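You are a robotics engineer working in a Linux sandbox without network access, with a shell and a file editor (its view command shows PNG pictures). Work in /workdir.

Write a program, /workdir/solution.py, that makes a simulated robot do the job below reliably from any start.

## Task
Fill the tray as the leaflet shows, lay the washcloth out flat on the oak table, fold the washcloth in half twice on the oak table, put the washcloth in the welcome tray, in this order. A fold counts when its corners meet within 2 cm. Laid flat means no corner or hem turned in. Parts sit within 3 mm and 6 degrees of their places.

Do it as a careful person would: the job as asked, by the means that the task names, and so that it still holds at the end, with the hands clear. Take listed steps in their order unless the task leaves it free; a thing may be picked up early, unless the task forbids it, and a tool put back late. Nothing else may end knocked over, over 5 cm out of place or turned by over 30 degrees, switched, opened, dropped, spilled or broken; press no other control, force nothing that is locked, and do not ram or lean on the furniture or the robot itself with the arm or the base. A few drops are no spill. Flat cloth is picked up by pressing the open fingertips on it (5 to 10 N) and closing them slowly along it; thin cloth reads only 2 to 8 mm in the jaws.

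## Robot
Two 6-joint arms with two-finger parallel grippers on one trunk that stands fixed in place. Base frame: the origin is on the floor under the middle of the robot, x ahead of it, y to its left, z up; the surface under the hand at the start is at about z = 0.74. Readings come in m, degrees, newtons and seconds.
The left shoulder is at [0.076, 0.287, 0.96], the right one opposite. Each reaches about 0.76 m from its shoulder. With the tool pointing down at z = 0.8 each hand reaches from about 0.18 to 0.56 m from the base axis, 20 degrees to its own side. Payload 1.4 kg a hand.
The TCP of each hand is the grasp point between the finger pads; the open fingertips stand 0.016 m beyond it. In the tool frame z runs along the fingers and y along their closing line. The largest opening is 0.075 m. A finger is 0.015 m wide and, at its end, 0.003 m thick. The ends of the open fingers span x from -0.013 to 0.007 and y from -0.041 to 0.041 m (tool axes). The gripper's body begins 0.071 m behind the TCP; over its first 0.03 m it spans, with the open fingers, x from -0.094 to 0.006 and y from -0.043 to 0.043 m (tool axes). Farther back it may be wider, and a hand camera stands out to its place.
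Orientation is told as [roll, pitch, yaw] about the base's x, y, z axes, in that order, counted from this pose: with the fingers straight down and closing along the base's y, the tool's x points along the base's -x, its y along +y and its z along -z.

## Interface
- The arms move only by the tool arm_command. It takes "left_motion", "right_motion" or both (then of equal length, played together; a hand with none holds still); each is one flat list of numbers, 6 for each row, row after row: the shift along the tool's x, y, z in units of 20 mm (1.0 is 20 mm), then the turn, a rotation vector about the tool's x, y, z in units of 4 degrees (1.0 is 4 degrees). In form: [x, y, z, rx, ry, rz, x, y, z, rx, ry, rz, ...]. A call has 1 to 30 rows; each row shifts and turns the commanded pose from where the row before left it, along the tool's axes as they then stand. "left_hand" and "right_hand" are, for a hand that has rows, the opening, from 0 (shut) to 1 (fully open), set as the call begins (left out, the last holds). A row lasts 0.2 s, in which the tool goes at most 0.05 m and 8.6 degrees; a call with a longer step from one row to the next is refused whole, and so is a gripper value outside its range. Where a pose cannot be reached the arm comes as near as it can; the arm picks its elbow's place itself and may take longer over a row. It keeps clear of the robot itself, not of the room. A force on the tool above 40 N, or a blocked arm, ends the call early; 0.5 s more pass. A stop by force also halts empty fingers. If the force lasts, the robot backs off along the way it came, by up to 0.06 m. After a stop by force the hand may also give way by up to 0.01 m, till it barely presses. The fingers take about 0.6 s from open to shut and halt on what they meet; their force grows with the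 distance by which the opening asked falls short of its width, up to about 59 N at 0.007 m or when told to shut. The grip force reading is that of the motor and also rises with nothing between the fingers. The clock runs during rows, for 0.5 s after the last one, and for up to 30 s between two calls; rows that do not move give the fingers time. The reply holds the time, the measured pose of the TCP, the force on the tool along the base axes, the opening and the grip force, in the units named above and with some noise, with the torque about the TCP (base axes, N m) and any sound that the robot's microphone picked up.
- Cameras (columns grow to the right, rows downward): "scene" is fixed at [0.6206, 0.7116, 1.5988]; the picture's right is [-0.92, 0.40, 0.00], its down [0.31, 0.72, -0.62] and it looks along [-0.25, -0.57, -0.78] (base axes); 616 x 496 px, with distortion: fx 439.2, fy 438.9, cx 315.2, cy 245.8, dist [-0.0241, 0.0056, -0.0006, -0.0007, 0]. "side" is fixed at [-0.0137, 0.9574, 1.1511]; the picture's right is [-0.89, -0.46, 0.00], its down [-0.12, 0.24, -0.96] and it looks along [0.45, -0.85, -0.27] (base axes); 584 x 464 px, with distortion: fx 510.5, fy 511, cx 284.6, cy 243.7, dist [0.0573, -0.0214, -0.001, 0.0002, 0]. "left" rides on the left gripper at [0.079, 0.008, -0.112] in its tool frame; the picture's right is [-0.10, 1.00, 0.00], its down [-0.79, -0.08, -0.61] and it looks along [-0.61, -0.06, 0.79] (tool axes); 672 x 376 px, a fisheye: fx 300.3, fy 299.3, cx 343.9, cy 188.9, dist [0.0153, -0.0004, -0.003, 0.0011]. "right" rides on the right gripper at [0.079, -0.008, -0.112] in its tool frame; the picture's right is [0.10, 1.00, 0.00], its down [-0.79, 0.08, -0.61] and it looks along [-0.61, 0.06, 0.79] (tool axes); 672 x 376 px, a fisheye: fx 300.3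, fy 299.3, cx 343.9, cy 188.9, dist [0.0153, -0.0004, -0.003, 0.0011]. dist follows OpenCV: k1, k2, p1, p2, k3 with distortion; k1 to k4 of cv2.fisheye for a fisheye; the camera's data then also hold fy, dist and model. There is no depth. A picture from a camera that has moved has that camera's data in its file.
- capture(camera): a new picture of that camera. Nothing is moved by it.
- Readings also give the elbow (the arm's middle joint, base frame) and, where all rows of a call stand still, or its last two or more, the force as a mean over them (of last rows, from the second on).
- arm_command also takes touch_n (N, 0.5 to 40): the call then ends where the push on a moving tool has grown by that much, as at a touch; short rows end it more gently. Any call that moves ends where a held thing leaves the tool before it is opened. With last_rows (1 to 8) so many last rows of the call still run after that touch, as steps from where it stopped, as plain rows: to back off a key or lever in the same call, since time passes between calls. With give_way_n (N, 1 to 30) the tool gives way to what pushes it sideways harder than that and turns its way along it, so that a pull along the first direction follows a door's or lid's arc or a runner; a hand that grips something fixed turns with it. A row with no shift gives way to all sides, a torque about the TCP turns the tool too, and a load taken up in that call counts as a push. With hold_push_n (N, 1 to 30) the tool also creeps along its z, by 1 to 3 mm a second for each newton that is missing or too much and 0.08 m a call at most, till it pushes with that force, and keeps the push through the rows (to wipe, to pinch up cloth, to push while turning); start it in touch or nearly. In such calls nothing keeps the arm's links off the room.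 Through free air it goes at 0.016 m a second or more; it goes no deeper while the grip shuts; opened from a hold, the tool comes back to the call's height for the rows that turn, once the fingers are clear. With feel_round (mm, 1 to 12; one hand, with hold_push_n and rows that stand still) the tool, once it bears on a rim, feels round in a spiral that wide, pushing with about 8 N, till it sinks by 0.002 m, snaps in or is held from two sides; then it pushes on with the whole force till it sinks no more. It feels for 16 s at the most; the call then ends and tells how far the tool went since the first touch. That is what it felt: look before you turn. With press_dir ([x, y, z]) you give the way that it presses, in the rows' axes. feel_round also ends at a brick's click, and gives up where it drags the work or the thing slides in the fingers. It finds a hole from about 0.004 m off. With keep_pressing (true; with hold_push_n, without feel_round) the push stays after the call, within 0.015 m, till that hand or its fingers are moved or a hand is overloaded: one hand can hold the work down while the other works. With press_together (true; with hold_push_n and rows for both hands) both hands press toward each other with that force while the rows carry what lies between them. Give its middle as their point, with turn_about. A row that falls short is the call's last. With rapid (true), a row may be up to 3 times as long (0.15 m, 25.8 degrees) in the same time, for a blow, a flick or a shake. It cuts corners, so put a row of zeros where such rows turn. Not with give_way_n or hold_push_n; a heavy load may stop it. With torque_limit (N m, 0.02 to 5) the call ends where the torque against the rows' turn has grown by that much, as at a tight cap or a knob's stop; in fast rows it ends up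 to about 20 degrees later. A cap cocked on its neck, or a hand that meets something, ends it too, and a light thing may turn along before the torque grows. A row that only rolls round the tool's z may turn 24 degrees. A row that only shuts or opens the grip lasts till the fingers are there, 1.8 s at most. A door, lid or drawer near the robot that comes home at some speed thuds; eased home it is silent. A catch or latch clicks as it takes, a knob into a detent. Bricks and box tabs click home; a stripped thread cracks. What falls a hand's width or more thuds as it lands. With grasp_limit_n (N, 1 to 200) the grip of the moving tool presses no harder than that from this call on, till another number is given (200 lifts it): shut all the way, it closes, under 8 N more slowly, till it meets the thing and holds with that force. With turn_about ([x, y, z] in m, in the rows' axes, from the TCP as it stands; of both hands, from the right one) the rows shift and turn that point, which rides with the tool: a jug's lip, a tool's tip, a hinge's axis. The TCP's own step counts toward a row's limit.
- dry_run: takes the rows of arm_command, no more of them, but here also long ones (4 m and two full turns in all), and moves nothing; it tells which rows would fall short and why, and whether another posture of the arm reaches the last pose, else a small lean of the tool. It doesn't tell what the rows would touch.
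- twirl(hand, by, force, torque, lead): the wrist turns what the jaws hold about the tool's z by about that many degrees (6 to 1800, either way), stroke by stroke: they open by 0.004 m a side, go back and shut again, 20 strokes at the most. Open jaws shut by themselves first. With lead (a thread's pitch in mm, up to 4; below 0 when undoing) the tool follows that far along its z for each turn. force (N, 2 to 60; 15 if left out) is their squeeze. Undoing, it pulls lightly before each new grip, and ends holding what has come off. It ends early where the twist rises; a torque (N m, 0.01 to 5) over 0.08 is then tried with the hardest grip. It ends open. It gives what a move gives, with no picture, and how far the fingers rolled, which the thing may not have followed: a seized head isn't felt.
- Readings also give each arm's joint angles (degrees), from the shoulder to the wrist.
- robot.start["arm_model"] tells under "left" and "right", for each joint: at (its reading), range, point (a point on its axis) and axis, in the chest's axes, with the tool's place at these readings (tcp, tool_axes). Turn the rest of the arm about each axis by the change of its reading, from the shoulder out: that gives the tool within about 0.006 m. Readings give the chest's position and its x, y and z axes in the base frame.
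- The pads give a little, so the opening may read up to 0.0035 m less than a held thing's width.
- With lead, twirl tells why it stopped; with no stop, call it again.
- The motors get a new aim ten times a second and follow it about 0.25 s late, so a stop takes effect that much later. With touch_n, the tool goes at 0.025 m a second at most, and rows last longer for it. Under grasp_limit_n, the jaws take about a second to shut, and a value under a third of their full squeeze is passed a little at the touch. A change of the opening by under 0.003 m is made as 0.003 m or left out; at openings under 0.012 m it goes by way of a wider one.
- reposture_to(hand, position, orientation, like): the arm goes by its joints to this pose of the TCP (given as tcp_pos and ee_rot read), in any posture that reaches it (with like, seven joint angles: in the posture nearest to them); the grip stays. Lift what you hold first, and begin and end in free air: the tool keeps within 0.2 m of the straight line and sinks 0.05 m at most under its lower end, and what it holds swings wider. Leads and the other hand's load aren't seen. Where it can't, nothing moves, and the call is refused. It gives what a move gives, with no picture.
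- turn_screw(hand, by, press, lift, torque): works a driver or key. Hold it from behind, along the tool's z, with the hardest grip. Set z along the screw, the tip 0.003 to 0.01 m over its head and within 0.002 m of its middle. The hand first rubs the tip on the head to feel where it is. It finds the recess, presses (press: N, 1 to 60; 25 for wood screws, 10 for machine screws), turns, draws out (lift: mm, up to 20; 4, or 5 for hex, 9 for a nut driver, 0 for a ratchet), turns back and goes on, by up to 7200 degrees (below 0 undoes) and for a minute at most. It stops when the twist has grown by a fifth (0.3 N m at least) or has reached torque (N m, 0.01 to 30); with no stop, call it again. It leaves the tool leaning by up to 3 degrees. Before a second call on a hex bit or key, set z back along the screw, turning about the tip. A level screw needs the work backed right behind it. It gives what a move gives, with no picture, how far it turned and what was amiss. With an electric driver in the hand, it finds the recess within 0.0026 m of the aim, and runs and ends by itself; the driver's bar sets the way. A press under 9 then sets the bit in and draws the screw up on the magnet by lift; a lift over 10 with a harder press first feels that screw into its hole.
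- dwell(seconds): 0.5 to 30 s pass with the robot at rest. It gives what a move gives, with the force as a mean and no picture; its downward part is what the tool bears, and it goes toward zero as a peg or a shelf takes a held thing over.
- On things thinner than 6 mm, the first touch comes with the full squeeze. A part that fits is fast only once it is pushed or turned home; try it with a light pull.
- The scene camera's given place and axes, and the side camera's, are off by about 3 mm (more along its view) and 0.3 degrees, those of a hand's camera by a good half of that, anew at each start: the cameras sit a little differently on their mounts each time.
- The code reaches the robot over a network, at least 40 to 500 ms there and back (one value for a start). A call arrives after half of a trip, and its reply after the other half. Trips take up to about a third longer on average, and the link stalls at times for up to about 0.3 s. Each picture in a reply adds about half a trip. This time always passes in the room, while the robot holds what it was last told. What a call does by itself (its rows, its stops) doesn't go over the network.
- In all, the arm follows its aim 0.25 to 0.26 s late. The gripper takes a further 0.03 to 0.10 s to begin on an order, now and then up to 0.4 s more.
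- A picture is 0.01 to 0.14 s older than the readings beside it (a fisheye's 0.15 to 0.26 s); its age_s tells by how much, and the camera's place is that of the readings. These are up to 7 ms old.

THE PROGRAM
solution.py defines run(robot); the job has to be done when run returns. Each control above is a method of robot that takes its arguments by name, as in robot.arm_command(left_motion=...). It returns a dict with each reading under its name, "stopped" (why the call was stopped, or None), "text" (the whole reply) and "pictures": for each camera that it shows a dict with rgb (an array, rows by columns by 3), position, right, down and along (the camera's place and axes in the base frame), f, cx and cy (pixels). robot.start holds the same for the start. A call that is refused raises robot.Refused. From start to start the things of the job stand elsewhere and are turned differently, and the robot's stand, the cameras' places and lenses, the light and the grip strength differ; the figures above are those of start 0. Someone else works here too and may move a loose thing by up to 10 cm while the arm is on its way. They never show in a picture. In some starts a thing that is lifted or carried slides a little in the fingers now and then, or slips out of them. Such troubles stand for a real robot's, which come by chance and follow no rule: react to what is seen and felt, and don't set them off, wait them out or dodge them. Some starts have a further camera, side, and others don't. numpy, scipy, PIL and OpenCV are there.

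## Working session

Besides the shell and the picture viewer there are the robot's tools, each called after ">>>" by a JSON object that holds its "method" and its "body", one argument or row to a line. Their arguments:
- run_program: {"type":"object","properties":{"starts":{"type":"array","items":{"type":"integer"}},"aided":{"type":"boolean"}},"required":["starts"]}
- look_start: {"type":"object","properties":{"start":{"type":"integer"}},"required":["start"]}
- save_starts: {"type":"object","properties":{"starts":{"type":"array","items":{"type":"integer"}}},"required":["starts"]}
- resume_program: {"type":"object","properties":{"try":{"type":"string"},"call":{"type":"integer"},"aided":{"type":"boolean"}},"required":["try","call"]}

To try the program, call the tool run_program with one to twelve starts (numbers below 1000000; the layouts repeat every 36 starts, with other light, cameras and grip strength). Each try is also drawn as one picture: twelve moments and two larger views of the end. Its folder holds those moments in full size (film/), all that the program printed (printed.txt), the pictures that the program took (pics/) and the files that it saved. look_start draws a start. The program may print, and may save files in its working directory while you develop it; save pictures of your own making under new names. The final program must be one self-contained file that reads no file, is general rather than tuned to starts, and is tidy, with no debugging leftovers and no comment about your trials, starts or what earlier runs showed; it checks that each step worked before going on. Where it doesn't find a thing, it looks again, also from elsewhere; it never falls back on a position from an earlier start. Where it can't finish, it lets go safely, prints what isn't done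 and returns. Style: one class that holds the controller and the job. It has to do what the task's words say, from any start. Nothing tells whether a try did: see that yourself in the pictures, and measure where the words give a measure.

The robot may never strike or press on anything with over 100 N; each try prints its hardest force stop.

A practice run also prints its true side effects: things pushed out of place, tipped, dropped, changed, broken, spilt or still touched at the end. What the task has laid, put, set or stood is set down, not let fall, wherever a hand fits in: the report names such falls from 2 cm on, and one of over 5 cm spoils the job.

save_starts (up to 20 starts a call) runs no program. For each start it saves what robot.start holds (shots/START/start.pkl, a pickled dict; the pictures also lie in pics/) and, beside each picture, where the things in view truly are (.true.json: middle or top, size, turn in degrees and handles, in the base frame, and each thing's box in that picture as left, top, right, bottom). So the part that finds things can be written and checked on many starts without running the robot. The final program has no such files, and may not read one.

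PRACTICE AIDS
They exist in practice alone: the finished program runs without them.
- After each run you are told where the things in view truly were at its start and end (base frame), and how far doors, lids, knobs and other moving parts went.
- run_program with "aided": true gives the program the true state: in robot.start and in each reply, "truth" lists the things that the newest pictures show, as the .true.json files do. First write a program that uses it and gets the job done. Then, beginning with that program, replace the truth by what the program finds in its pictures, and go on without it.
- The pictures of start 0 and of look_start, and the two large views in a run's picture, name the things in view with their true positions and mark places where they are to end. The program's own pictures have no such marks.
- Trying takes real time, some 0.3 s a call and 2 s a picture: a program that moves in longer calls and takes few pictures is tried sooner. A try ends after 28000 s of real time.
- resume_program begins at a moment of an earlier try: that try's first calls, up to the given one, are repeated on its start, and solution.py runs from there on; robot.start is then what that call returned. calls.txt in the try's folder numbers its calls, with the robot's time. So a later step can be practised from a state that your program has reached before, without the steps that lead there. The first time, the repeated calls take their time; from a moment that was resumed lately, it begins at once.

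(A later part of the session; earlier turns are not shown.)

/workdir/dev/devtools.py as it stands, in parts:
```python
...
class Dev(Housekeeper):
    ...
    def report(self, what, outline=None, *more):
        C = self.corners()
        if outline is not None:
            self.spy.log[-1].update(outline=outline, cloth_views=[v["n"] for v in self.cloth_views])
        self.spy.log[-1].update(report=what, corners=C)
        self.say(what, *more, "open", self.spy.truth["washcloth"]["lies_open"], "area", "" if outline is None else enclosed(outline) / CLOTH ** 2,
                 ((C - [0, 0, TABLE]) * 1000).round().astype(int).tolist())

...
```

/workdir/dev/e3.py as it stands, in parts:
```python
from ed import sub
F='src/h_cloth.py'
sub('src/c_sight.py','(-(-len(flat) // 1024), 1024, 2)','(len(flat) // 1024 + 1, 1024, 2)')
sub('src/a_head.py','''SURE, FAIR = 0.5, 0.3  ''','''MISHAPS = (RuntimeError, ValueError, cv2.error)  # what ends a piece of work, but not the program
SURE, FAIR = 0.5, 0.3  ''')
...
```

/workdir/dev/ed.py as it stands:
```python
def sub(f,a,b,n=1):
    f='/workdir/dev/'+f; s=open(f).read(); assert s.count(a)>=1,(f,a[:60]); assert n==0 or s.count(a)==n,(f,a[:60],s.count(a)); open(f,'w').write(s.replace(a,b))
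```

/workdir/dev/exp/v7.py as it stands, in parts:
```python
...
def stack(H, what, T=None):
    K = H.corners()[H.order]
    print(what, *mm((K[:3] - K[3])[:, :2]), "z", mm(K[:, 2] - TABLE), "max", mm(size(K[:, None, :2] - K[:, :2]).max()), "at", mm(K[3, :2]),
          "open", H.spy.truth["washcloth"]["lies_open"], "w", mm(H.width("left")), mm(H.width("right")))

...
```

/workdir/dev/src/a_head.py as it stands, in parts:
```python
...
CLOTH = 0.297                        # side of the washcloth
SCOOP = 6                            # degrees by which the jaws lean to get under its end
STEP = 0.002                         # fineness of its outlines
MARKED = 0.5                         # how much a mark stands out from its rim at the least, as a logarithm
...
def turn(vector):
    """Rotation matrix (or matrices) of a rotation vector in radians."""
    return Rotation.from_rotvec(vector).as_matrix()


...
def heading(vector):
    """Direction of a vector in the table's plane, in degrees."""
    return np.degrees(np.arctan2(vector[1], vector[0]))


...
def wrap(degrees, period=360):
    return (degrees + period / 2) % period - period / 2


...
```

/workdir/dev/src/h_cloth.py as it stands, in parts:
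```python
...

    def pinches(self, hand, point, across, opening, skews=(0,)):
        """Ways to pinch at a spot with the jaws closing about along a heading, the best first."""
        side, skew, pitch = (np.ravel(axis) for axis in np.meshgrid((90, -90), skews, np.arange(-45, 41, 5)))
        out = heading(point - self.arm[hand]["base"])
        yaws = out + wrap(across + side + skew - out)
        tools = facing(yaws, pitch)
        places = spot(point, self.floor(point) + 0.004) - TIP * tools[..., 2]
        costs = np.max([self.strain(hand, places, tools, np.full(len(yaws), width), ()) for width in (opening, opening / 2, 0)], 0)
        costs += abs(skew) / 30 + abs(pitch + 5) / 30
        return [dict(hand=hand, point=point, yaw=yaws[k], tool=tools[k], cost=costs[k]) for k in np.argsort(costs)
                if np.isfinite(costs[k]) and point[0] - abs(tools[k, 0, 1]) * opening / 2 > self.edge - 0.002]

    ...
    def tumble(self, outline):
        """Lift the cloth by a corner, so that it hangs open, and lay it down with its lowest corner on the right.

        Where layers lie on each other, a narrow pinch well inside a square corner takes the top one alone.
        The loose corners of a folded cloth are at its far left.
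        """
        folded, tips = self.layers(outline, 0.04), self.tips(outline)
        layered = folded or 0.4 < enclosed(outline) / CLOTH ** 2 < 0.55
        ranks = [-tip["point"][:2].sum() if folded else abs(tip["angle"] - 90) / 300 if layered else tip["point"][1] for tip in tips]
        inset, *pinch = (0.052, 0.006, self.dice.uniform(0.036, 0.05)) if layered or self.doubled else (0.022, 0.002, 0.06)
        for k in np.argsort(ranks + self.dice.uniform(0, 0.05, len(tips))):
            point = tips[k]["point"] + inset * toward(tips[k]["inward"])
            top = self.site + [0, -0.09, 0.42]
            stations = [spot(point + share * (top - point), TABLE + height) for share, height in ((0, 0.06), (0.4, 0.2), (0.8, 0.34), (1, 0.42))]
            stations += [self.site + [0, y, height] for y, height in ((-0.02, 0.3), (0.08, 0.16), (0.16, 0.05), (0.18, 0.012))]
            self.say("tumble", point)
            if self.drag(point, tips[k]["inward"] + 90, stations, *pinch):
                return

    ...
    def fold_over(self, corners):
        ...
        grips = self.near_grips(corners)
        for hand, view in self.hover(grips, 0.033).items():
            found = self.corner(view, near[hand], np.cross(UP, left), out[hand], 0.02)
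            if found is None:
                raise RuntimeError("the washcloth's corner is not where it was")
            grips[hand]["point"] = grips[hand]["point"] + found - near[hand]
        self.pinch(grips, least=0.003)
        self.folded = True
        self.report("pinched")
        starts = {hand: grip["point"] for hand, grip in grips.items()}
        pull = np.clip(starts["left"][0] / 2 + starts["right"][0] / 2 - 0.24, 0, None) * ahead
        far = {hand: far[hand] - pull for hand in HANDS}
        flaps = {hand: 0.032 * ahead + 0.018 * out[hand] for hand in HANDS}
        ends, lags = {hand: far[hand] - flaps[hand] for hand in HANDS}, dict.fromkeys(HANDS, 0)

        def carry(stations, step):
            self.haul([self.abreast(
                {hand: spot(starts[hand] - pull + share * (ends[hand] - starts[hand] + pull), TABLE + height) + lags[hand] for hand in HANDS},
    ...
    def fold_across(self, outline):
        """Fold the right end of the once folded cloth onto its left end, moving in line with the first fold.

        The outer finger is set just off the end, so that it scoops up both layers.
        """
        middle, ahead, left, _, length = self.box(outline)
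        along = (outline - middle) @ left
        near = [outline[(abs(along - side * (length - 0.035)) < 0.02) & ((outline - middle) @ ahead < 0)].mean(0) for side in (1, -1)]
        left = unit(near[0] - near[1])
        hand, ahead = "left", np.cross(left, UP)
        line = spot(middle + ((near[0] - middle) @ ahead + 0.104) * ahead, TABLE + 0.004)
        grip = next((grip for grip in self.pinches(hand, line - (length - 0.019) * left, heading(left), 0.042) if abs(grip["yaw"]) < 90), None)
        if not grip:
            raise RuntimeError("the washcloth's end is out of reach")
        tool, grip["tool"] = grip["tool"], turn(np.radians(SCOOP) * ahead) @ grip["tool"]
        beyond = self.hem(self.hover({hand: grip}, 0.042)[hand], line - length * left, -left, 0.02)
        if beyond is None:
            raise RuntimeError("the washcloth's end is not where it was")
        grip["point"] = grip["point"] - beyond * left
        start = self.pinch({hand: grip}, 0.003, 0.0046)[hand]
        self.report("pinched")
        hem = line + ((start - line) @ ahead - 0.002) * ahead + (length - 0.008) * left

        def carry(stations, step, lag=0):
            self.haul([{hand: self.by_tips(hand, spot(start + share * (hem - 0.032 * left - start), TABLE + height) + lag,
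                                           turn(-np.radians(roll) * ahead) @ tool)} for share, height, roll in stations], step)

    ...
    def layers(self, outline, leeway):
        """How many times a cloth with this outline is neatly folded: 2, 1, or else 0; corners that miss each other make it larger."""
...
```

```bash
cd /workdir/dev; cp -r src src_ctx17a; python3 - <<'E'
from ed import sub
sub('src/h_cloth.py','self.dice.uniform(0.036, 0.05)','self.dice.uniform(0.034, 0.046)')
sub('src/h_cloth.py','''    def pinches(self, hand, point, across, opening, skews=(0,)):
        """Ways to pinch at a spot with the jaws closing about along a heading, the best first."""
        side, skew, pitch = (np.ravel(axis) for axis in np.meshgrid((90, -90), skews, np.arange(-45, 41, 5)))
        out = heading(point - self.arm[hand]["base"])
        yaws = out + wrap(across + side + skew - out)
        tools = facing(yaws, pitch)
''','''    def pinches(self, hand, point, across, opening, skews=(0,), rolls=(0,)):
        """Ways to pinch at a spot with the jaws closing about along a heading, the best first."""
        side, skew, pitch, roll = (np.ravel(axis) for axis in np.meshgrid((90, -90), skews, np.arange(-45, 41, 5), rolls))
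        out = heading(point - self.arm[hand]["base"])
        yaws = out + wrap(across + side + skew - out)
        tools = facing(yaws, pitch, roll)
''')
sub('src/h_cloth.py','''        costs += abs(skew) / 30 + abs(pitch + 5) / 30
        return [dict(hand=hand, point=point, yaw=yaws[k], tool=tools[k], cost=costs[k])''','''        costs += (abs(skew) + abs(pitch + 5) + abs(roll - rolls[0])) / 30
        return [dict(hand=hand, point=point, yaw=yaws[k], pitch=pitch[k], tool=tools[k], cost=costs[k])''')
sub('src/h_cloth.py','''        grip = next((grip for grip in self.pinches(hand, line - (length - 0.019) * left, heading(left), 0.042) if abs(grip["yaw"]) < 90), None)
        if not grip:
            raise RuntimeError("the washcloth's end is out of reach")
        tool, grip["tool"] = grip["tool"], turn(np.radians(SCOOP) * ahead) @ grip["tool"]
''','''        grips = self.pinches(hand, line - (length - 0.019) * left, heading(left), 0.042, rolls=(5, 2.5, 0))
        grip = next((grip for grip in grips if abs(grip["yaw"]) < 90), None)
        if not grip:
            raise RuntimeError("the washcloth's end is out of reach")
''')
sub('src/h_cloth.py','''turn(-np.radians(roll) * ahead) @ tool)} for share''','''turn(-np.radians(roll) * ahead) @ facing(grip["yaw"], grip["pitch"]))} for share''')
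sub('src/h_cloth.py','''        self.report("pinched")
        hem = line''','''        self.report("pinched", None, np.degrees(np.arcsin(grip["tool"][2, 1])), grip["pitch"])
        hem = line''')
sub('src/h_cloth.py','The outer finger is set just off the end, so that it scoops up both layers.','The outer finger is set just off the end and a little lower, so that it scoops up both layers.')
sub('src/a_head.py','SCOOP = 6                            # degrees by which the jaws lean to get under its end\n','')
E
python3 - <<'E'
import numpy as np
from scipy.spatial.transform import Rotation
def facing(yaw, pitch=0.0, roll=0.0):
    angles = np.stack(np.broadcast_arrays(roll, pitch, yaw), -1)
    return Rotation.from_euler("xyz", angles, degrees=True).as_matrix() * [-1, 1, -1]
print(facing(0,-5,5).round(3)); print((Rotation.from_rotvec([np.radians(5),0,0]).as_matrix()@facing(0,-5)).round(3))
E
cat src/e_reach.py; cat src/d_plan.py
```

```text
[[-0.996 -0.008  0.087]
 [-0.     0.996  0.087]
 [-0.087  0.087 -0.992]]
[[-0.996  0.     0.087]
 [ 0.008  0.996  0.087]
 [-0.087  0.087 -0.992]]

    def eased(self, hand, place, axes, width=0.02, skip=("arm",)):
        """The least tilt of these tool axes with which a hand is comfortable at a place."""
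        tilts = np.array([lean * toward(way) for lean in range(0, 76, 5) for way in range(0, 360, 30)])
        options = turn(np.radians(tilts)) @ axes
        q = self.joints_for(hand, np.asarray(place, float), options)
        room = self.room(hand, q, width, skip, low=True)
        cost = size(tilts) + 4 * np.clip(10 - self.slack(hand, q), 0, None) + 15 * ramp(room, 0.015, 0.005) + 1000 * (room < 0.005)
        return options[cost.argmin()]

    def bearing(self, hand, q, force):
        """Joint aims with which the tool, held up at these readings, pushes with this force."""
        tips = [place + TIP * axes[..., 2] for place, axes, *_ in (self.chain(hand, q), self.chain(hand, q + 1e-4 * np.eye(6)))]
        return q + (tips[1] - tips[0]) @ force / 1e-4 / STIFFNESS

    # ------------------------------------------------------------------ keeping clear

    def body(self, hand, q, width):
        """Centres and radii of balls that cover the hand and the arm at these joint readings."""
        place, axes = self.true_pose(hand, q)
        shoulder, elbow, end, wrist = self.chain(hand, q)[2]
        finger = FINGER + [0, width / 2, 0]
        local = np.concatenate([finger, finger * [1, -1, 1], BALLS[:, :3]])
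        points = place[..., None, :] + local @ np.swapaxes(axes, -1, -2)
        links = np.stack([elbow + share * (end - elbow) for share in (0, 0.25, 0.5, 0.75, 1)], -2)
        return np.concatenate([points, links], -2), np.r_[np.zeros(2 * len(finger)), BALLS[:, 3], np.full(5, 0.045)]

    def ground(self, points):
        """Distance from points to the table and the tray."""
        height = points[..., 2] - TABLE
        if self.tray is None:
            return height
        local = self.tray_local(points)
        solid = np.maximum((abs(local[..., :2]) - TRAY_HALF).max(-1), height - TRAY_TOP)
        bay = np.maximum((abs(local[..., :2] - (BAY[0], 0)) - BAY[1:]).max(-1), BAY_FLOOR - height)
        return np.minimum(height, np.maximum(solid, -bay))

    def gap(self, points, skip=()):
        """Distance from points to the things that are known to stand on the table."""
        gaps = np.ones(points.shape[:-1])
        for name, thing in self.things.items():
            for x, y, radius, top in thing["posts"] * (name not in skip):
                gaps = np.minimum(gaps, np.maximum(np.hypot(points[..., 0] - x, points[..., 1] - y) - radius, points[..., 2] - top))
        return gaps

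    def trunk(self, hand, q, points, other):
        """Distance from the points of an arm's body to the robot's plate and pole and to both upper arms, the other in this posture."""
        x, y, z = np.moveaxis(points, -1, 0)
        beyond = np.stack([x, abs(y), z], -1) - PLATE
        gaps = np.minimum(size(np.clip(beyond, 0, None)) + np.minimum(beyond.max(-1), 0), np.hypot(x, y) - 0.01)
        own = self.upper_arm(hand, q, points)
        own[..., -5:] = 1
        return np.minimum(np.minimum(gaps, own), self.upper_arm(OTHER[hand], other, points) - 0.035)

    def upper_arm(self, hand, q, points):
        """Distance from points to an arm's base and upper arm."""
        shoulder, elbow = (joint[..., None, :] for joint in self.chain(hand, q)[2][:2])
        along = np.clip(((points - shoulder) * unit(elbow - shoulder)).sum(-1, keepdims=True), 0, self.arm[hand]["upper"])
        base = self.arm[hand]["base"]
        return np.minimum(size(points - shoulder - along * unit(elbow - shoulder)) - 0.035,
                          np.maximum(size(points[..., :2] - base[:2]) - 0.06, points[..., 2] - base[2] - 0.02))

    def room(self, hand, q, width=None, skip=(), low=False):
        """Free distance round an arm at these joint readings; below zero where it touches or cannot go.

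        Unless low, it has to keep above everything that may stand on the table.
        """
        points, radii = self.body(hand, q, self.width(hand) if width is None else width)
        if low:
            ground = self.ground(points)
            gaps = np.where((radii == 0) & (ground > 0), 1, ground)
        else:
            gaps = points[..., 2] - TABLE - CLUTTER
        gaps = np.minimum(gaps, self.gap(points, skip))
        gaps = np.minimum(gaps, self.backdrop + 0.25 * (points[..., 2] - TABLE) - points[..., 0])
        other = OTHER[hand]
        posture = self.rest(other) if "arm" in skip else self.joints(other)
        room = (np.minimum(gaps, self.trunk(hand, q, points, posture) - GUARD) - radii).min(-1)
        if "arm" not in skip:
            room = np.minimum(room, self.apart((points, radii), self.body(other, posture, self.width(other))) - 0.05)
        for shunned in self.shunned[hand]:
            room = np.minimum(room, np.where(abs(q - shunned)[..., :5].max(-1) < 0.1, -0.001, 1))
        return np.minimum(room, (self.slack(hand, q) - 1.5) / 100)

    @staticmethod
    def apart(one, other):
        """Least distance between two bodies."""
        coarse = np.r_[1, 9, 16, 24, 30, 32, 36, 38:49]
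        spans = size(one[0][..., coarse, None, :] - other[0][..., None, coarse, :])
        return (spans - one[1][coarse, None] - other[1][coarse]).min((-1, -2))

    def route(self, hand, goal, step=0.04, below=0.0, skip=()):
        """A free joint track to a posture, arching over what is in the way; None if there is none."""
        start = self.solve(hand, *self.aim[hand])
        share = np.linspace(0, 1, 41)[:, None]
        arch = np.sin(np.pi * share) ** 0.7
        for rise, fold, swing in itertools.product((0, 0.12, 0.25, 0.4, 0.6), (0, -0.3, 0.3), (0, -0.4)):
            track = start + share * (goal - start) + arch * [swing, -rise, fold, 0, 0, 0]
            room = self.room(hand, track, skip=skip)
            place, axes = self.true_pose(hand, track)
            if below:
                room = np.minimum(room, place[:, 2] - below - TABLE - CLUTTER + 0.01)
            if room[-1] > -0.005 and room.min() >= min(0.02, room[0] - 0.002, room[-1] - 0.002):
                rows = np.r_[0, np.cumsum(self.strides(place, axes, step, min(7.5, 250 * step)) + 1e-6)]
                return self.resample(np.linspace(0, rows[-1], int(rows[-1]) + 2)[1:], rows, track)
        return None

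    def travel(self, hand, goal, grip=None, **options):
        """Take an arm to a posture through free air; the other one makes way unless it is at work."""
        self.anchor(hand)
        track = self.route(hand, goal, **options)
        if track is None and OTHER[hand] not in self.busy:
            self.park(OTHER[hand])
            track = self.route(hand, goal, **options)
        if track is None:
            raise RuntimeError(f"no free way for the {hand} arm")
        if self.play({hand: track}, None if grip is None else {hand: grip}):
            raise RuntimeError(f"the {hand} arm was stopped on its way")

    def rest(self, hand):
        """The posture in which an arm is out of the way."""
        side = self.arm[hand]["side"]
        return self.solve(hand, np.array([0.25, -0.5 * side, 1.02]), facing(-45 * side, -10))

    def park(self, hand):
        """Take an arm out of the way; the other one goes first if it bars the way and is free."""
        for arm in 4 * ([hand] + [OTHER[hand]] * (OTHER[hand] not in self.busy)):
            if np.allclose(self.joints(hand), self.rest(hand), atol=0.1):
                return
            self.anchor(arm)
            track = self.route(arm, self.rest(arm))
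            if track is None or self.play({arm: track}):
                self.step_aside(arm)
        raise RuntimeError(f"the {hand} arm cannot get out of the way")

    def step_aside(self, hand):
        """Take a hand a little up and away from the other one and from the ends of its reach."""
        place, tool = self.goal(hand)
        place = place + [0.015 * np.sign(0.4 - place[0]), -0.03 * self.arm[hand]["side"], 0.015]
        self.move(hand, place, self.eased(hand, place, tool), stray=0.06)

    # ------------------------------------------------------------------ choosing where to look from

    def vantage(self, hand, points, distance, slant, unlike, differ, count=2500):
        """A posture whose camera shows the points from about this far and this many degrees off the vertical.

        unlike holds earlier views to differ from, by a chord of directions. Returns its cost, the posture and the share of the points shown.
        """
        points = np.asarray(points, float).reshape(-1, 3)
        middle, dice = points.mean(0), self.dice
        offset, facing_axes = self.mount[hand]
        lens = dict(self.robot.start["pictures"][hand], place=np.zeros(3), axes=np.eye(3))
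        free = cv2.erode(np.pad(self.free_pixels(hand, JAW).astype(np.uint8), 1), np.ones((25, 25), np.uint8))[1:-1, 1:-1]
        pixels = dice.permutation(np.argwhere(free[::4, ::4]))[:count, ::-1] * 4.0
        out = heading(middle - self.arm[hand]["base"])
        tilt = facing(out, dice.uniform(-60, 25, count), dice.uniform(-35, 35, count))
        axes = tilt @ turn(dice.uniform(-2, 2, count)[:, None] * UP)
        sight = ((axes @ facing_axes) @ self.rays(lens, pixels)[..., None])[..., 0]
        far = dice.uniform(0.85, 1.5, count)
        q = self.joints_for(hand, middle - sight * (distance * far)[:, None] - axes @ offset, axes)
        cost = abs(np.degrees(np.arccos(-sight[:, 2])) - slant) / 40 + abs(np.log(far)) * 1.5
        cost += abs(q - self.joints(hand)).max(1) * 0.1
        for view in unlike:
            cost += np.clip(1 - size(sight - unit(middle - view["place"])) / differ, 0, 1) * differ / 0.6
            if view["camera"] == hand:
                cost += 0.5 * np.clip(1 - abs(q[:, 5] - view["q"][5]), 0, 1)
        usable = self.slack(hand, q) > 4
        if not usable.any():
            return np.inf, None, 0.0
        q, cost = q[usable], cost[usable]
        place, axes = self.camera_pose(hand, *self.true_pose(hand, q))
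        shown = self.sample(free, self.project(dict(lens, place=place[:, None], axes=axes), points)).mean(1)
        cost += 4 * (1 - shown)
        order = np.argsort(cost)[:300]
        line = middle + unit(place[order] - middle)[:, None] * np.arange(0.04, 0.2, 0.015)[:, None]
        blocked = self.gap(line)
        if OTHER[hand] in self.busy:
            balls, radii = self.body(OTHER[hand], self.joints(OTHER[hand]), self.width(OTHER[hand]))
            blocked = np.minimum(blocked, (size(line[..., None, :] - balls) - radii).min(-1))
        cost[order] += 1.5 * ramp(blocked.min(1), 0.015, 0)
        order = order[self.room(hand, q[order], JAW, skip=["arm"] * (OTHER[hand] not in self.busy)) > 0.02]
        order = order[np.argsort(cost[order])]
        return (cost[order[0]], q[order[0]], shown[order[0]]) if len(order) else (np.inf, None, 0.0)

    def observe(self, hands, points, distance, slant=0.0, unlike=(), differ=0.6):
        """Take the better placed of these hands to where its camera shows the points, and look; None if neither can."""
        for _ in range(3):
            options = {hand: self.vantage(hand, points, distance, slant, unlike, differ) for hand in hands if hand not in self.busy}
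            hand = min(options, key=lambda hand: options[hand][0] + 0.2 * (hand != self.last_moved))
            _, q, shown = options[hand]
            if shown < 0.3:
                break
            try:
                if OTHER[hand] not in self.busy:
                    self.park(OTHER[hand])
                self.travel(hand, q, JAW)
                return self.look(hand)
            except RuntimeError:
                self.shunned[hand].append(q)
        return None

    @staticmethod
    def patch(middle, half, z=TABLE):
        """Points that span a level square or rectangle."""
        return spot(middle, z) + np.array(list(itertools.product((-1, 0, 1), (-1, 0, 1), [0]))) * spot(np.ones(2) * half, 0)

    def find_tray(self):
        """Rough pose of the tray, from the first pictures or else from a look round."""
        views = [self.view_of(name, picture) for name, picture in self.robot.start["pictures"].items() if name != "side"]
        views.sort(key=lambda view: view["camera"] != "scene")
        for view in views:
            self.tray = self.spot_tray(view)
            if self.tray is not None:
                return
        for hand, y in (("right", -0.25), ("left", 0.1), ("right", -0.45)):
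            view = self.observe([hand], self.patch((0.45, y), 0.2), 0.45, 15)
            self.tray = view and self.spot_tray(view)
            if self.tray is not None:
                return
        raise RuntimeError("the tray is not to be seen")

    def get_bearings(self):
        """Look at the tray from many postures of each arm, to learn where it is and how the arms err."""
        self.find_tray()
        self.backdrop = self.tray[0] + 0.34
        views = []
        for hand in ("right", "left"):
            fitted = []
            for attempt in range(12):
                outline = self.tray_points([[x, y, TRAY_TOP] for x in (-0.14, 0, 0.14) for y in (-0.1, 0, 0.1)])
                view = self.observe([hand], outline, (0.3, 0.22)[attempt % 2], (20, 35, 10)[attempt % 3], fitted)
                if view is None:
                    continue
                if not self.sightings:
                    rough = self.spot_tray(view)
                    self.tray = self.tray if rough is None else rough
                if self.learn_from(view, 3 if fitted else 7) is not None:
                    self.calibrate()
                    fitted.append(view)
                if len(fitted) == 6:
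                    break
            else:
                raise RuntimeError(f"the {hand} camera cannot make out the tray")
            views += fitted
        return [self.view_of(view["camera"], view) for view in views]
```

```bash
cd /workdir/dev; cat devtools.py | head -150; cat exp/lib.py | head -80
```

```text
import pickle, time, traceback, copy
NAMES = {'yellow flask': 'monoi flask', 'pink flask': 'lotion flask', 'blue flask': 'bath salts flask', 'vase': 'bud vase', 'flower': 'tiare flower', 'soap': 'guest soap', 'block': 'flower block'}
HALF = {'vase': .024, 'flower': .0335, 'soap': .012, 'block': .014}


def view_truth(H, name):
    T = H.spy.log[-1].get("truth") or {}
    if NAMES[name] in T and "welcome tray" in H.spy.truth:
        t = H.spy.truth["welcome tray"]
        return H.tray_points((np.array(T[NAMES[name]]["centre"]) - spot(t["centre"], TABLE)) @ turn([0, 0, np.radians(t["yaw"] + 90)]))



RESUME = None


class Spy:
    """Development only: logs every call."""

    def __init__(self, robot):
        self.inner, self.start, self.log, self.calls = robot, robot.start, [], 0
        self.truth = {}
        self.note(robot.start)

    def note(self, reply):
        fresh = {t["name"] + (" top" if "top" in t else ""): t for t in reply.get("truth") or []}
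        self.truth.update(fresh)
        return fresh

    def __getattr__(self, name):
        def call(**args):
            self.calls += 1
            try:
                reply = getattr(self.inner, name)(**args)
            except Exception as error:
                self.log.append(dict(n=self.calls, kind=name, args=args, error=str(error)))
                raise
            self.log.append(dict(n=self.calls, kind=name, args=args, truth=self.note(reply),
                                 reply={k: v for k, v in reply.items() if k not in ("pictures", "truth", "arm_model")}))
            return reply
        call.__name__ = name
        return self.inner.Refused if name == "Refused" else call


class Dev(Housekeeper):
    def __init__(self, robot):
        spy = Spy(robot)
        self.spy, self.tag = spy, ""
        self.notes = open("notes.txt", "w")
        self.first_truth = robot.start.get("truth")
        super().__init__(spy)

    def say(self, *what):
        text = " ".join(np.array2string(w, precision=4, suppress_small=True, max_line_width=200) if isinstance(w, np.ndarray)
                        else f"{w:.4g}" if isinstance(w, float) else str(w) for w in what)
        print(f"[{self.spy.calls} t={self.now['t']:.0f}]", text, file=self.notes, flush=True)

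    def look(self, camera):
        view = super().look(camera)
        self.spy.log[-1].update(tag=self.tag, flaw={h: f.copy() for h, f in self.flaw.items()}, width=view.get("width"),
                                tray=None if self.tray is None else np.array(self.tray), camera=camera, mind=self.mind())
        view["n"] = self.spy.calls
        return view

    def mind(self):
        return copy.deepcopy({k: v for k, v in self.__dict__.items() if k in ("things", "seated", "load", "busy", "tray", "site", "edge")})

    def take(self, plan):
        self.tag = "take " + plan["name"]
        return super().take(plan)

    def insert(self, plan):
        self.tag = "seat " + plan["name"]
        return super().insert(plan)

    def set_down(self, plan, **k):
        self.tag = "lay " + plan["name"]
        return super().set_down(plan, **k)

    def flatten(self):
        self.tag = "flatten"
        return super().flatten()

    def survey(self):
        self.tag = "survey"
        super().survey()
        self.say("missing", [n for n in PARTS if n not in self.things])

    def stow(self):
        print("folded", spread_of(self)[-1], "t", round(self.now["t"]), end=" ")
        self.tag = "stow"
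        super().stow()
        print("stowed", spread_of(self)[-1], end=" ")

    def clear_site(self):
        self.look("scene")
        print("parts", *[self.true_offset(n).astype(int) for n in ORDER], "t", round(self.now["t"]), end=" ")
        self.tag = "clear"
        return super().clear_site()

    def tidy_up(self):
        self.tag = "tidy"
        return super().tidy_up()

    def fold_over(self, *a):
        self.tag = "fold1"
        return super().fold_over(*a)

    def fold_across(self, *a):
        self.tag = "fold2"
        return super().fold_across(*a)

    def true_offset(self, name):
        """truth: centre of a part from its seat, mm, and tilt"""
        T = self.spy.truth
        if NAMES[name] not in T: return None
        t = T["welcome tray"]
        c = (np.array(T[NAMES[name]]["centre"]) - spot(t["centre"], TABLE)) @ turn([0, 0, np.radians(t["yaw"] + 90)])
        return np.r_[(c - PARTS[name]["seat"] - HALF.get(name, .039) * UP) * 1000, T[NAMES[name]]["tilt"]].round()

    def sink(self, hand, depth):
        before = self.true_offset(self.load["name"]) if self.load and self.tag[:4] == "seat" else None
        super().sink(hand, depth)
        if before is not None: self.say("   true", before, "->", self.true_offset(self.load["name"]))

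    def search(self, name):
        self.tag = "search " + name
        self.say("search", name)
        return super().search(name)

    def track(self, view, name, *a):
        was = self.things[name]["place"]
        ok = super().track(view, name, *a)
        t = view_truth(self, name)
        self.say("  track", name, ok, ((self.things[name]["place"] - was) * 1000).round(1), "err", None if t is None else ((self.things[name]["place"] + self.things[name]["axes"][:, 2] * HALF.get(name, 0.039) - t) * 1000).round(1))
        return ok

    def check_load(self, *views):
        was = dict(self.load)
        ok = super().check_load(*views)
        self.say("  load", len(views), ((self.load["place"] - was["place"]) * 1000).round(1), np.degrees(twist(self.load["axes"] @ was["axes"].T)).round(1), "w", self.width(was["hand"]) * 1000, "" if ok else "POOR")
        return ok

    def play(self, tracks, grip=None, **options):
        mind, first = self.mind(), len(self.spy.log)
        result = super().play(tracks, grip, **options)
        self.spy.log[first].update(mind=mind)
        self.spy.log[-1].update(tag=self.tag, aim=dict(self.aim), pose={h: self.pose(h) for h in HANDS})
        return result

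def spread_of(H):
    C = H.corners()[:, :2]
    return (np.sort(size(C[:, None] - C)[np.triu_indices(4, 1)]) * 1000).round().astype(int)
```

```bash
cd /workdir/dev; sed -n 1,330p src/g_parts.py
```

```text
    # ------------------------------------------------------------------ keeping track of the parts

    def note(self, name, place, axes):
        """Remember where a part rests."""
        balls = PARTS[name]["balls"]
        posts = [(x, y, r, z + r) for (x, y, z), r in zip(place + balls[:, :3] @ axes.T, balls[:, 3])]
        self.things[name] = dict(place=place, axes=axes, posts=posts)

    def middle(self, name):
        thing = self.things[name]
        return thing["place"] + thing["axes"] @ PARTS[name]["balls"][:, :3].mean(0)

    def surroundings(self):
        """Patches of the table round the tray."""
        return [self.patch(self.tray_points([x, y, 0]), half, TABLE + 0.02) for x, y, half in (
            (0.02, 0.27, (0.13, 0.15)), (0.2, 0.27, (0.11, 0.15)), (0.22, 0.05, (0.09, 0.15)),
            (0.17, -0.13, (0.14, 0.09)), (-0.06, -0.16, (0.14, 0.06)))]

    def survey(self):
        """Get the bearings, look round the tray and note all parts that can be made out."""
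        views = self.get_bearings()
        self.find_site(views)
        views += [self.observe(HANDS, patch, 0.3, 15) for patch in self.surroundings()]
        views = [view for view in views if view is not None]
        for name in PARTS:
            found = self.find(views, name)
            if found and found[2] > SURE:
                self.note(name, *found[:2])

    def search(self, name):
        """Find a part anew, standing or fallen: first about where it was, then all round the tray."""
        clues = [self.middle(name)] if name in self.things else self.clues
        self.clues, views = [], []
        self.things.pop(name, None)
        if "seat" in PARTS[name] and any(size((clue - self.seat(name)[0])[:2]) < 0.1 for clue in clues) and self.inspect_seat(name):
            return
        patches = [self.patch(clue, 0.11, TABLE + 0.02) for clue in clues * 2]
        for patch in patches + 2 * (self.surroundings() + [self.patch(self.tray, 0.14), self.patch((0.22, self.tray[1]), (0.06, 0.2))]):
            views.append(self.observe(HANDS, patch, 0.28, 15, views))
            views = [view for view in views if view is not None]
            found = self.find(views, name, True, clues)
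            if found and found[2] > SURE / 2:
                for _ in range(1 + (name == "vase")):
                    closer = self.observe(HANDS, self.patch(found[0], 0.06, found[0][2] + 0.02), 0.22, 45, views[-1:], 1.0)
                    views += [closer] * (closer is not None)
                found = self.find(views, name, True, clues)
                if found and found[2] > SURE:
                    return self.note(name, *found[:2])
        if "seat" not in PARTS[name] or not self.inspect_seat(name):
            raise RuntimeError(f"the {name} is not to be seen")

    def track(self, view, name, reach=12):
        """Correct a part's pose from a new picture; False if it is not about where it was."""
        thing = self.things[name]
        place, axes, match = self.fit_part([view], name, thing["place"], thing["axes"], self.resting(name, thing["axes"]),
                                           (reach, reach / 2, 4, 2.5, 2))
        if name == "flower" and abs(axes[2, 2]) < 0.9:
            place, axes = self.head_end([view], place, axes)
        if match > FAIR:
            self.note(name, spot(place, thing["place"][2]), turn(twist(axes @ thing["axes"].T) * UP) @ thing["axes"])
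        return match > FAIR

    def track_tray(self, view, pivot, search=0.0):
        """Correct the tray's pose from a hand's picture, most exactly about a point of it; False if it does not match."""
        fit = self.fit_to_tray(view, search)
        if fit is None:
            return False
        change = view["axes"] @ fit["axes"].T
        found = view["place"] + change @ (self.tray_points(pivot) - fit["place"])
        yaw = self.tray[2] + twist(change)[2]
        self.tray = np.r_[(found - turn([0, 0, yaw]) @ pivot)[:2], yaw]
        for name in self.seated:
            self.note(name, *self.seat(name))
        return True

    def refind_tray(self):
        """Look at the whole tray, which may have been moved."""
        views = []
        for _ in range(4):
            view = self.observe(HANDS, self.patch(self.tray, 0.17), 0.36, 15, views)
            if view is not None:
                views.append(view)
                if self.track_tray(view, np.zeros(3), 2):
                    return
                known, rough = self.tray, self.spot_tray(view)
                self.tray = known if rough is None else rough
                if self.track_tray(view, np.zeros(3), 4):
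                    return
                self.tray = known
        raise RuntimeError("the tray cannot be made out")

    def seat(self, name):
        """The pose that a part is to have in the tray."""
        return self.tray_points(PARTS[name]["seat"]), turn([0, 0, self.tray[2] + np.pi / 2])

    # ------------------------------------------------------------------ planning grasps

    def grasps(self, name, final):
        """Tool places and axes with which a part can be taken as it rests, its widths, the openings, and costs.

        A flower is held by its head for the vase and by its stem to be laid elsewhere. Skewed jaws turn a part as they shut.
        A way from which the camera has failed to see the part costs more.
        """
        part, place, axes = PARTS[name], self.things[name]["place"], self.things[name]["axes"]
        along, pitches = axes[:, 2], np.arange(-55, 46, 5)
        point, clear, options = place + (part["grip"] if along[2] > -0.9 else 0.011) * along, 0.003, []
        if part["square"]:
            points = place + part["mesh"].reshape(-1, 3) @ axes.T
            point, clear = spot(points.mean(0), points[:, 2].max() - 0.007), 0.012
            skews = [0] if final or name == "block" else (-22, -11, 0, 11, 22)
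            for across, flip, skew in itertools.product(axes.T[abs(axes[2]) < 0.5], (90, -90), skews):
                opening = min(JAW, round(np.ptp(points @ toward(heading(across) + skew)) + 0.02, 3))
                options += [(point, facing(heading(across) + flip + skew, pitch), round(np.ptp(points @ across), 3), opening,
                             abs(skew) / 15) for pitch in pitches]
        else:
            width = 0.041 if name == "flower" else 0.03
            yaws = range(0, 360, 10) if abs(along[2]) > 0.9 else heading(along) + np.array([0] if final else [0, 180])
            cost = name == "flower" and not final
            options = [(point, facing(yaw, pitch), width, width + 0.02, cost) for yaw in yaws for pitch in pitches]
            if abs(along[2]) < 0.9 and name != "flower" and not final:
                options += [(place + at * along, facing(yaw + skew, pitch), width, 0.05 + abs(skew) / 2000, 0.5 + abs(skew) / 10)
                            for at in (0.011, 0.024, 0.037) for yaw in yaws for skew in range(-30, 31, 15) for pitch in pitches]
        if name == "flower" and along[2] < 0.9 and not final:
            clear = 0.001
            for at, flip, pitch, roll in itertools.product((0.014, 0.024, 0.045), range(0, 360, 180 if along[2] > -0.9 else 90),
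                                                           pitches[:-5], range(-45, 46, 15)):
                tool = turn(np.radians(roll) * along) @ facing(heading(along) + flip, pitch)
                rim = 0.022 * unit(along * (tool[:, 2] @ along) - tool[:, 2])
                x, _, z = (((0.063 - at) * along + np.array([0 * rim, rim])) @ tool).T
                if (x > 0.012).all() or (x < 0.8 * z - 0.02).all() or (z > 0.022).all():
                    options += [(place + at * along, turn(np.radians(skew) * UP) @ tool, 0.005, 0.024 - abs(roll) / 15000,
                                 abs(roll) / 35 + abs(skew) / 30) for skew in range(-30, 31, 15)]
            for skew, pitch, roll in itertools.product(range(-30, 31, 15) if along[2] > -0.9 else [], range(-65, -34, 5), (-30, -15, 0, 15, 30)):
                tool = turn(np.radians(skew) * UP) @ turn(np.radians(roll) * along) @ facing(heading(along), pitch)
                back = turn(np.radians(skew) * UP) @ turn(np.radians(roll) * along) @ facing(heading(along) + 180, pitch)
                options += [(point + 0.004 * UP, axes, 0.041, 0.068, 3 + abs(skew) / 15 + abs(roll) / 30) for axes in (tool, back)]
                for side in (-1, 1):
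                    tool = turn(np.radians(skew) * UP) @ facing(heading(along) + 90 * side, 0, -15 * side) @ turn([0, np.radians(pitch), 0])
                    options += [(point - 0.022 * tool[:, 2] + 0.002 * UP, tool, 0.005, 0.04, 3 + abs(skew) / 15)] * (roll == 0)
        points, tools, widths, openings, costs = (np.array(column) for column in zip(*options))
        tips = (tools[:, 2, :1] * FINGER[:4, 0] + tools[:, 2, 2:] * FINGER[:4, 2]).min(1) - abs(tools[:, 2, 1]) * (openings / 2 + 0.003)
        back = np.clip((self.floor(self.middle(name)) + clear - points[:, 2] - tips) / -tools[:, 2, 2], 0, None)
        costs = costs + np.where(back < 0.012 + 0.003 * part["square"], 60 * back, np.inf)
        for middle, tool in self.blind:
            costs += 3 * ramp(size(tools[..., 0] - tool[:, 0]), 0.9, 0.4) * (size(middle - self.middle(name)) < 0.012)
        costs += abs(np.degrees(np.arcsin(tools[:, 2, 0])) + 25) / 60 * (abs(along[2]) > 0.9 or not final)
        return points - back[:, None] * tools[..., 2], tools, widths, openings, costs

    @staticmethod
    def retreat(tools):
        """The direction in which a tool comes to a grasp and leaves it."""
        return unit(0.35 * UP - tools[..., 2])

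    def strain(self, hand, places, tools, opening, skip):
        """Cost of tool poses at the table, with the way there and up; infinite where they cannot be had."""
        if len(places) > 20000:
            return np.concatenate([self.strain(hand, *half, skip) for half in zip(*(np.array_split(rows, 2) for rows in (places, tools, opening)))])
        shifts = np.stack([0 * places, 0.025 * self.retreat(tools), 0.05 * self.retreat(tools), 0 * places + 0.04 * UP])
        q = self.joints_for(hand, places + shifts, np.broadcast_to(tools, (4,) + tools.shape))
        slack = self.slack(hand, q).min(0)
        cost = np.where(slack > 2.5, 1.5 * ramp(slack, 14, 2) ** 2 + (q[0, :, 4] - np.pi / 2) ** 2 + 0.1 * abs(q[0, :, 5]), np.inf)
        for width in np.unique(opening[np.isfinite(cost)]):
            some = np.isfinite(cost) & (opening == width)
            room = self.room(hand, q[:3, some], width, [*skip, "arm"], low=True).min(0)
            cost[some] += np.where(room > 0.001, 2 * ramp(room, 0.015, 0) ** 2, np.inf)
        return cost + 2 * ramp(tools[:, 2, 0], -0.7, -0.92)

    def plan(self, name, targets, hands=HANDS, final=False):
        """The easiest grasp that takes a part to one of these (place, axes, cost); None if none does."""
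        place, axes = self.things[name]["place"], self.things[name]["axes"]
        places, tools, widths, openings, costs = self.grasps(name, final)
        ends, turns, extras = (np.array(column) for column in zip(*targets))
        changes, best, planting = turns @ axes.T, dict(cost=np.inf), name == "flower" and final
        for hand in hands:
            taking = costs + self.strain(hand, places, tools, openings, [name])
            good = np.argsort(taking)[:min(250, np.isfinite(taking).sum())]
            if len(good):
                g, t = (index.ravel() for index in np.meshgrid(good, np.arange(len(targets))))
                there = ends[t] + (changes[t] @ (places[g] - place)[..., None])[..., 0]
                then = changes[t] @ tools[g]
                total = taking[g] + extras[t] + self.strain(hand, there, then, widths[g] + 2 * RELEASE * (1 + planting), [name] + ["vase"] * planting)
                if final:
                    total += ramp(abs(wrap(heading(then[:, :, 1].T) - 110)), 20, 120) * 4 + 4 * ramp(then[:, 2, 0], -0.25, 0.1)
                    total[then[:, 2, 0] < -0.85] = np.inf
                k = total.argmin()
                if total[k] < best["cost"]:
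                    best = dict(cost=total[k], final=final, name=name, hand=hand, width=widths[g[k]], opening=openings[g[k]],
                                offset=(places[g[k]] - place) @ axes, tool=axes.T @ tools[g[k]], place=ends[t[k]], axes=turns[t[k]], then=then[k])
        return best if "hand" in best else None

    @staticmethod
    def turned(name, axes):
        """All axes of a part that count as the same as these."""
        if name == "soap":
            return [axes * signs for signs in ((1, 1, 1), (-1, -1, 1), (1, -1, -1), (-1, 1, -1))]
        return [axes @ turn(np.radians(yaw) * UP) for yaw in range(0, 360, 10)]

    def plan_to_seat(self, name):
        place, axes = self.seat(name)
        flip = 0.024 * UP
        return self.plan(name, [(place + flip * (option[2, 2] < 0), option, 0) for option in self.turned(name, axes)], final=True)

    def plan_to_bay(self, name):
        """A plan that lays a part in the tray's bay, as near as can be to the way in which it is best taken for its seat."""
        part, now = PARTS[name], self.things[name]["axes"]
        local = np.concatenate([part["mesh"].reshape(-1, 3)] + [part["crown"]] * (name == "flower"))
        attitudes, targets = [now] + [np.eye(3)] * int(name != "flower" and now[2, 2] < 0.9), []
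        if now[2, 2] < -0.9 and not part["square"]:
            attitudes = [turn(np.radians(72 if name == "flower" else 90) * toward(way)) @ now for way in range(0, 360, 30)]
        for x, y in itertools.product((-0.09, -0.045), (-0.045, 0.045, -0.155)):
            middle = self.tray_points([x, y, BAY_FLOOR * (y > -0.1)])
            if self.gap(middle, [name]) < 0.045:
                continue
            out = heading(middle - self.arm["right"]["base"])
            for axes, yaw in itertools.product(attitudes, range(0, 360, 15)):
                axes = turn(np.radians(yaw) * UP) @ axes
                standing = axes[2, 2] > 0.9
                lengthwise = axes[:, 0 if part["square"] else 2]
                cost = abs(wrap(heading(lengthwise) - out - 90, 180)) / 15 * (lengthwise[2] < 0.9)
                cost += 3 * (not standing and name != "flower") + 5 * size(middle[:2] - self.arm["right"]["base"][:2]) + 3 * (y < -0.1)
                points = local @ axes.T
                targets.append((middle - spot((points.max(0) + points.min(0)) / 2, points[:, 2].min()), axes, cost))
        return self.plan(name, targets) if targets else None

    # ------------------------------------------------------------------ taking and setting down

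    def clear_pose(self, hand, place, axes, way=UP, below=0.0):
        """The first pose along a way from this one in which the hand and its load are above the clutter."""
        for far in np.arange(0.05, 0.3, 0.01):
            there = place + far * way
            if there[2] - max(below, 0.03) > TABLE + CLUTTER + 0.005:
                tool = self.eased(hand, there, axes, JAW)
                if self.room(hand, self.joints_for(hand, there, tool), JAW, ["arm"]) > 0.01:
                    return there, tool
        raise RuntimeError(f"no room over the table for the {hand} hand")

    def take(self, plan):
        """Grasp and lift a part as planned; False, with the hand clear again, if it is not where it was thought to be.

        A part that was found again in the same spot after the hand's camera missed it is taken on trust.
        """
        name, hand = plan["name"], plan["hand"]
        hidden = any(size(middle - self.middle(name)) < 0.012 for middle, _ in self.blind)

        def grasp():
            thing = self.things[name]
            return thing["place"] + thing["axes"] @ plan["offset"], thing["axes"] @ plan["tool"]

        planned, tool = grasp()
        way = self.retreat(tool)
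        self.park(OTHER[hand])
        self.travel(hand, self.joints_for(hand, *self.clear_pose(hand, planned, tool, way)), plan["opening"])
        for stations, step in (([0.045], 0.02), ([0.01, 0], 0.015)):
            seen = self.track(self.look(hand), name)
            if not (seen or hidden) or size(grasp()[0] - planned) > 0.015:
                self.blind += [(self.middle(name), tool)] * (not seen)
                self.rise(hand)
                return False
            place, tool = grasp()
            self.steer(hand, [(place + far * way, tool) for far in stations], step)
        self.settle(hand, place, tool, 0.0015, 2)
        self.hold_still([hand], 2, 0.0, grasp_limit_n=12 if name == "flower" else 45)
        place, tool = self.pose(hand)
        self.squeeze(name, place, tool)
        thing = self.things[name]
        leeway = self.resting(name, thing["axes"], 0.0015) * [1, 1, 3, 1, 1, 0.3]
        found, axes, match = self.fit_part([self.look(hand)], name, thing["place"], thing["axes"], leeway, (8, 6, 4, 2.5, 2))
        if match < FAIR:
            found, axes = thing["place"], thing["axes"]
        self.load = dict(name=name, hand=hand, width=self.width(hand), place=(found - place) @ tool, axes=tool.T @ axes,
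                         origin=dict(name=name, hand=hand, place=spot(found, thing["place"][2]), axes=axes, then=tool))
        self.busy.add(hand)
        if not max(plan["width"] - 0.008, 0.001) < self.width(hand) < plan["width"] + 0.007:
            self.release(plan["opening"])
            return False
        place, tool = self.goal(hand)
        self.steer(hand, [(place + 0.035 * UP, tool)], 0.012)
        self.steer(hand, [self.clear_pose(hand, place, tool, below=self.hang())], 0.02)
        del self.things[name]
        return True

    def squeeze(self, name, place, tool):
        """Note a part where shut jaws leave it: square to them and midway between them."""
        found, axes, across = self.things[name]["place"], self.things[name]["axes"], tool[:, 1]
        level = [axis for axis in (axes.T if PARTS[name]["square"] else axes.T[2:]) if abs(axis[2]) < 0.5]
        if level:
            along = min(level + [np.cross(UP, level[0])], key=lambda axis: abs(unit(axis) @ across))
            spin = turn(-np.arctan(along @ across / (np.cross(UP, along) @ across)) * UP)
            found, axes = place + spin @ (found - place), spin @ axes
        centre = found + axes[:, 2] * (PARTS[name]["grip"] if name == "flower" else PARTS[name]["balls"][:, 2].mean())
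        self.note(name, found - spot(across, 0) * ((centre - place) @ across) / size(across[:2]) ** 2, axes)

    def load_pose(self, place, tool):
        """Pose of the held part for a pose of the tool."""
        return place + tool @ self.load["place"], tool @ self.load["axes"]

    def hang(self):
        """How far the held part reaches from the TCP."""
        return size(self.load["place"]) + 0.01

    def fit_load(self, views):
        """Pose of the held part in the room and its match, from its hand's picture and any others."""
        name, (place, tool) = self.load["name"], views[0]["tool"]
        found, axes = self.load_pose(place, tool)

        def fit(drop, shift, swing, slide, reaches):
            leeway = np.kron(np.eye(2), tool) * [shift, 0.0007, shift, swing / 2, swing, swing / 2]
            leeway[:3, 3:] = np.cross(leeway[3:, 3:].T, found + axes @ PARTS[name]["balls"][:, :3].mean(0) - place).T
            return self.fit_part(views, name, found - drop * UP, axes, np.c_[leeway, [0, 0, slide, 0, 0, 0]], reaches)

        if len(views) > 1:
            return fit(0, 0.004, 0.05, 0.005, (8, 6, 4, 2.5, 2))
        firm = fit(0, 0.001, 0.015, 0.001, (6, 4, 2.5, 2))
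        slid = max((fit(drop, 0.001, 0.05, 0.005, (16, 10, 6, 4, 2.5, 2)) for drop in (0, 0.008, 0.016, -0.008)), key=lambda trial: trial[2])
        return slid if slid[2] > firm[2] + 0.1 else firm

    def check_load(self, *views):
        """Correct the part's pose in the jaws, in which it may have slid; False if the pictures do not show it well enough."""
        load, (place, tool) = self.load, views[0]["tool"]
        if self.width(load["hand"]) < load["width"] / 2:
            raise RuntimeError(f"the {load['name']} has slipped from the jaws")
        found, axes, match = self.fit_load(views)
        if match > FAIR / len(views):
            load["place"], load["axes"] = (found - place) @ tool, tool.T @ axes
        return match > FAIR / len(views)

    def tool_for(self, place, axes, tool):
        """The tool pose near these tool axes that gives the held part this pose; a round part keeps its spin."""
        held = tool @ self.load["axes"]
```

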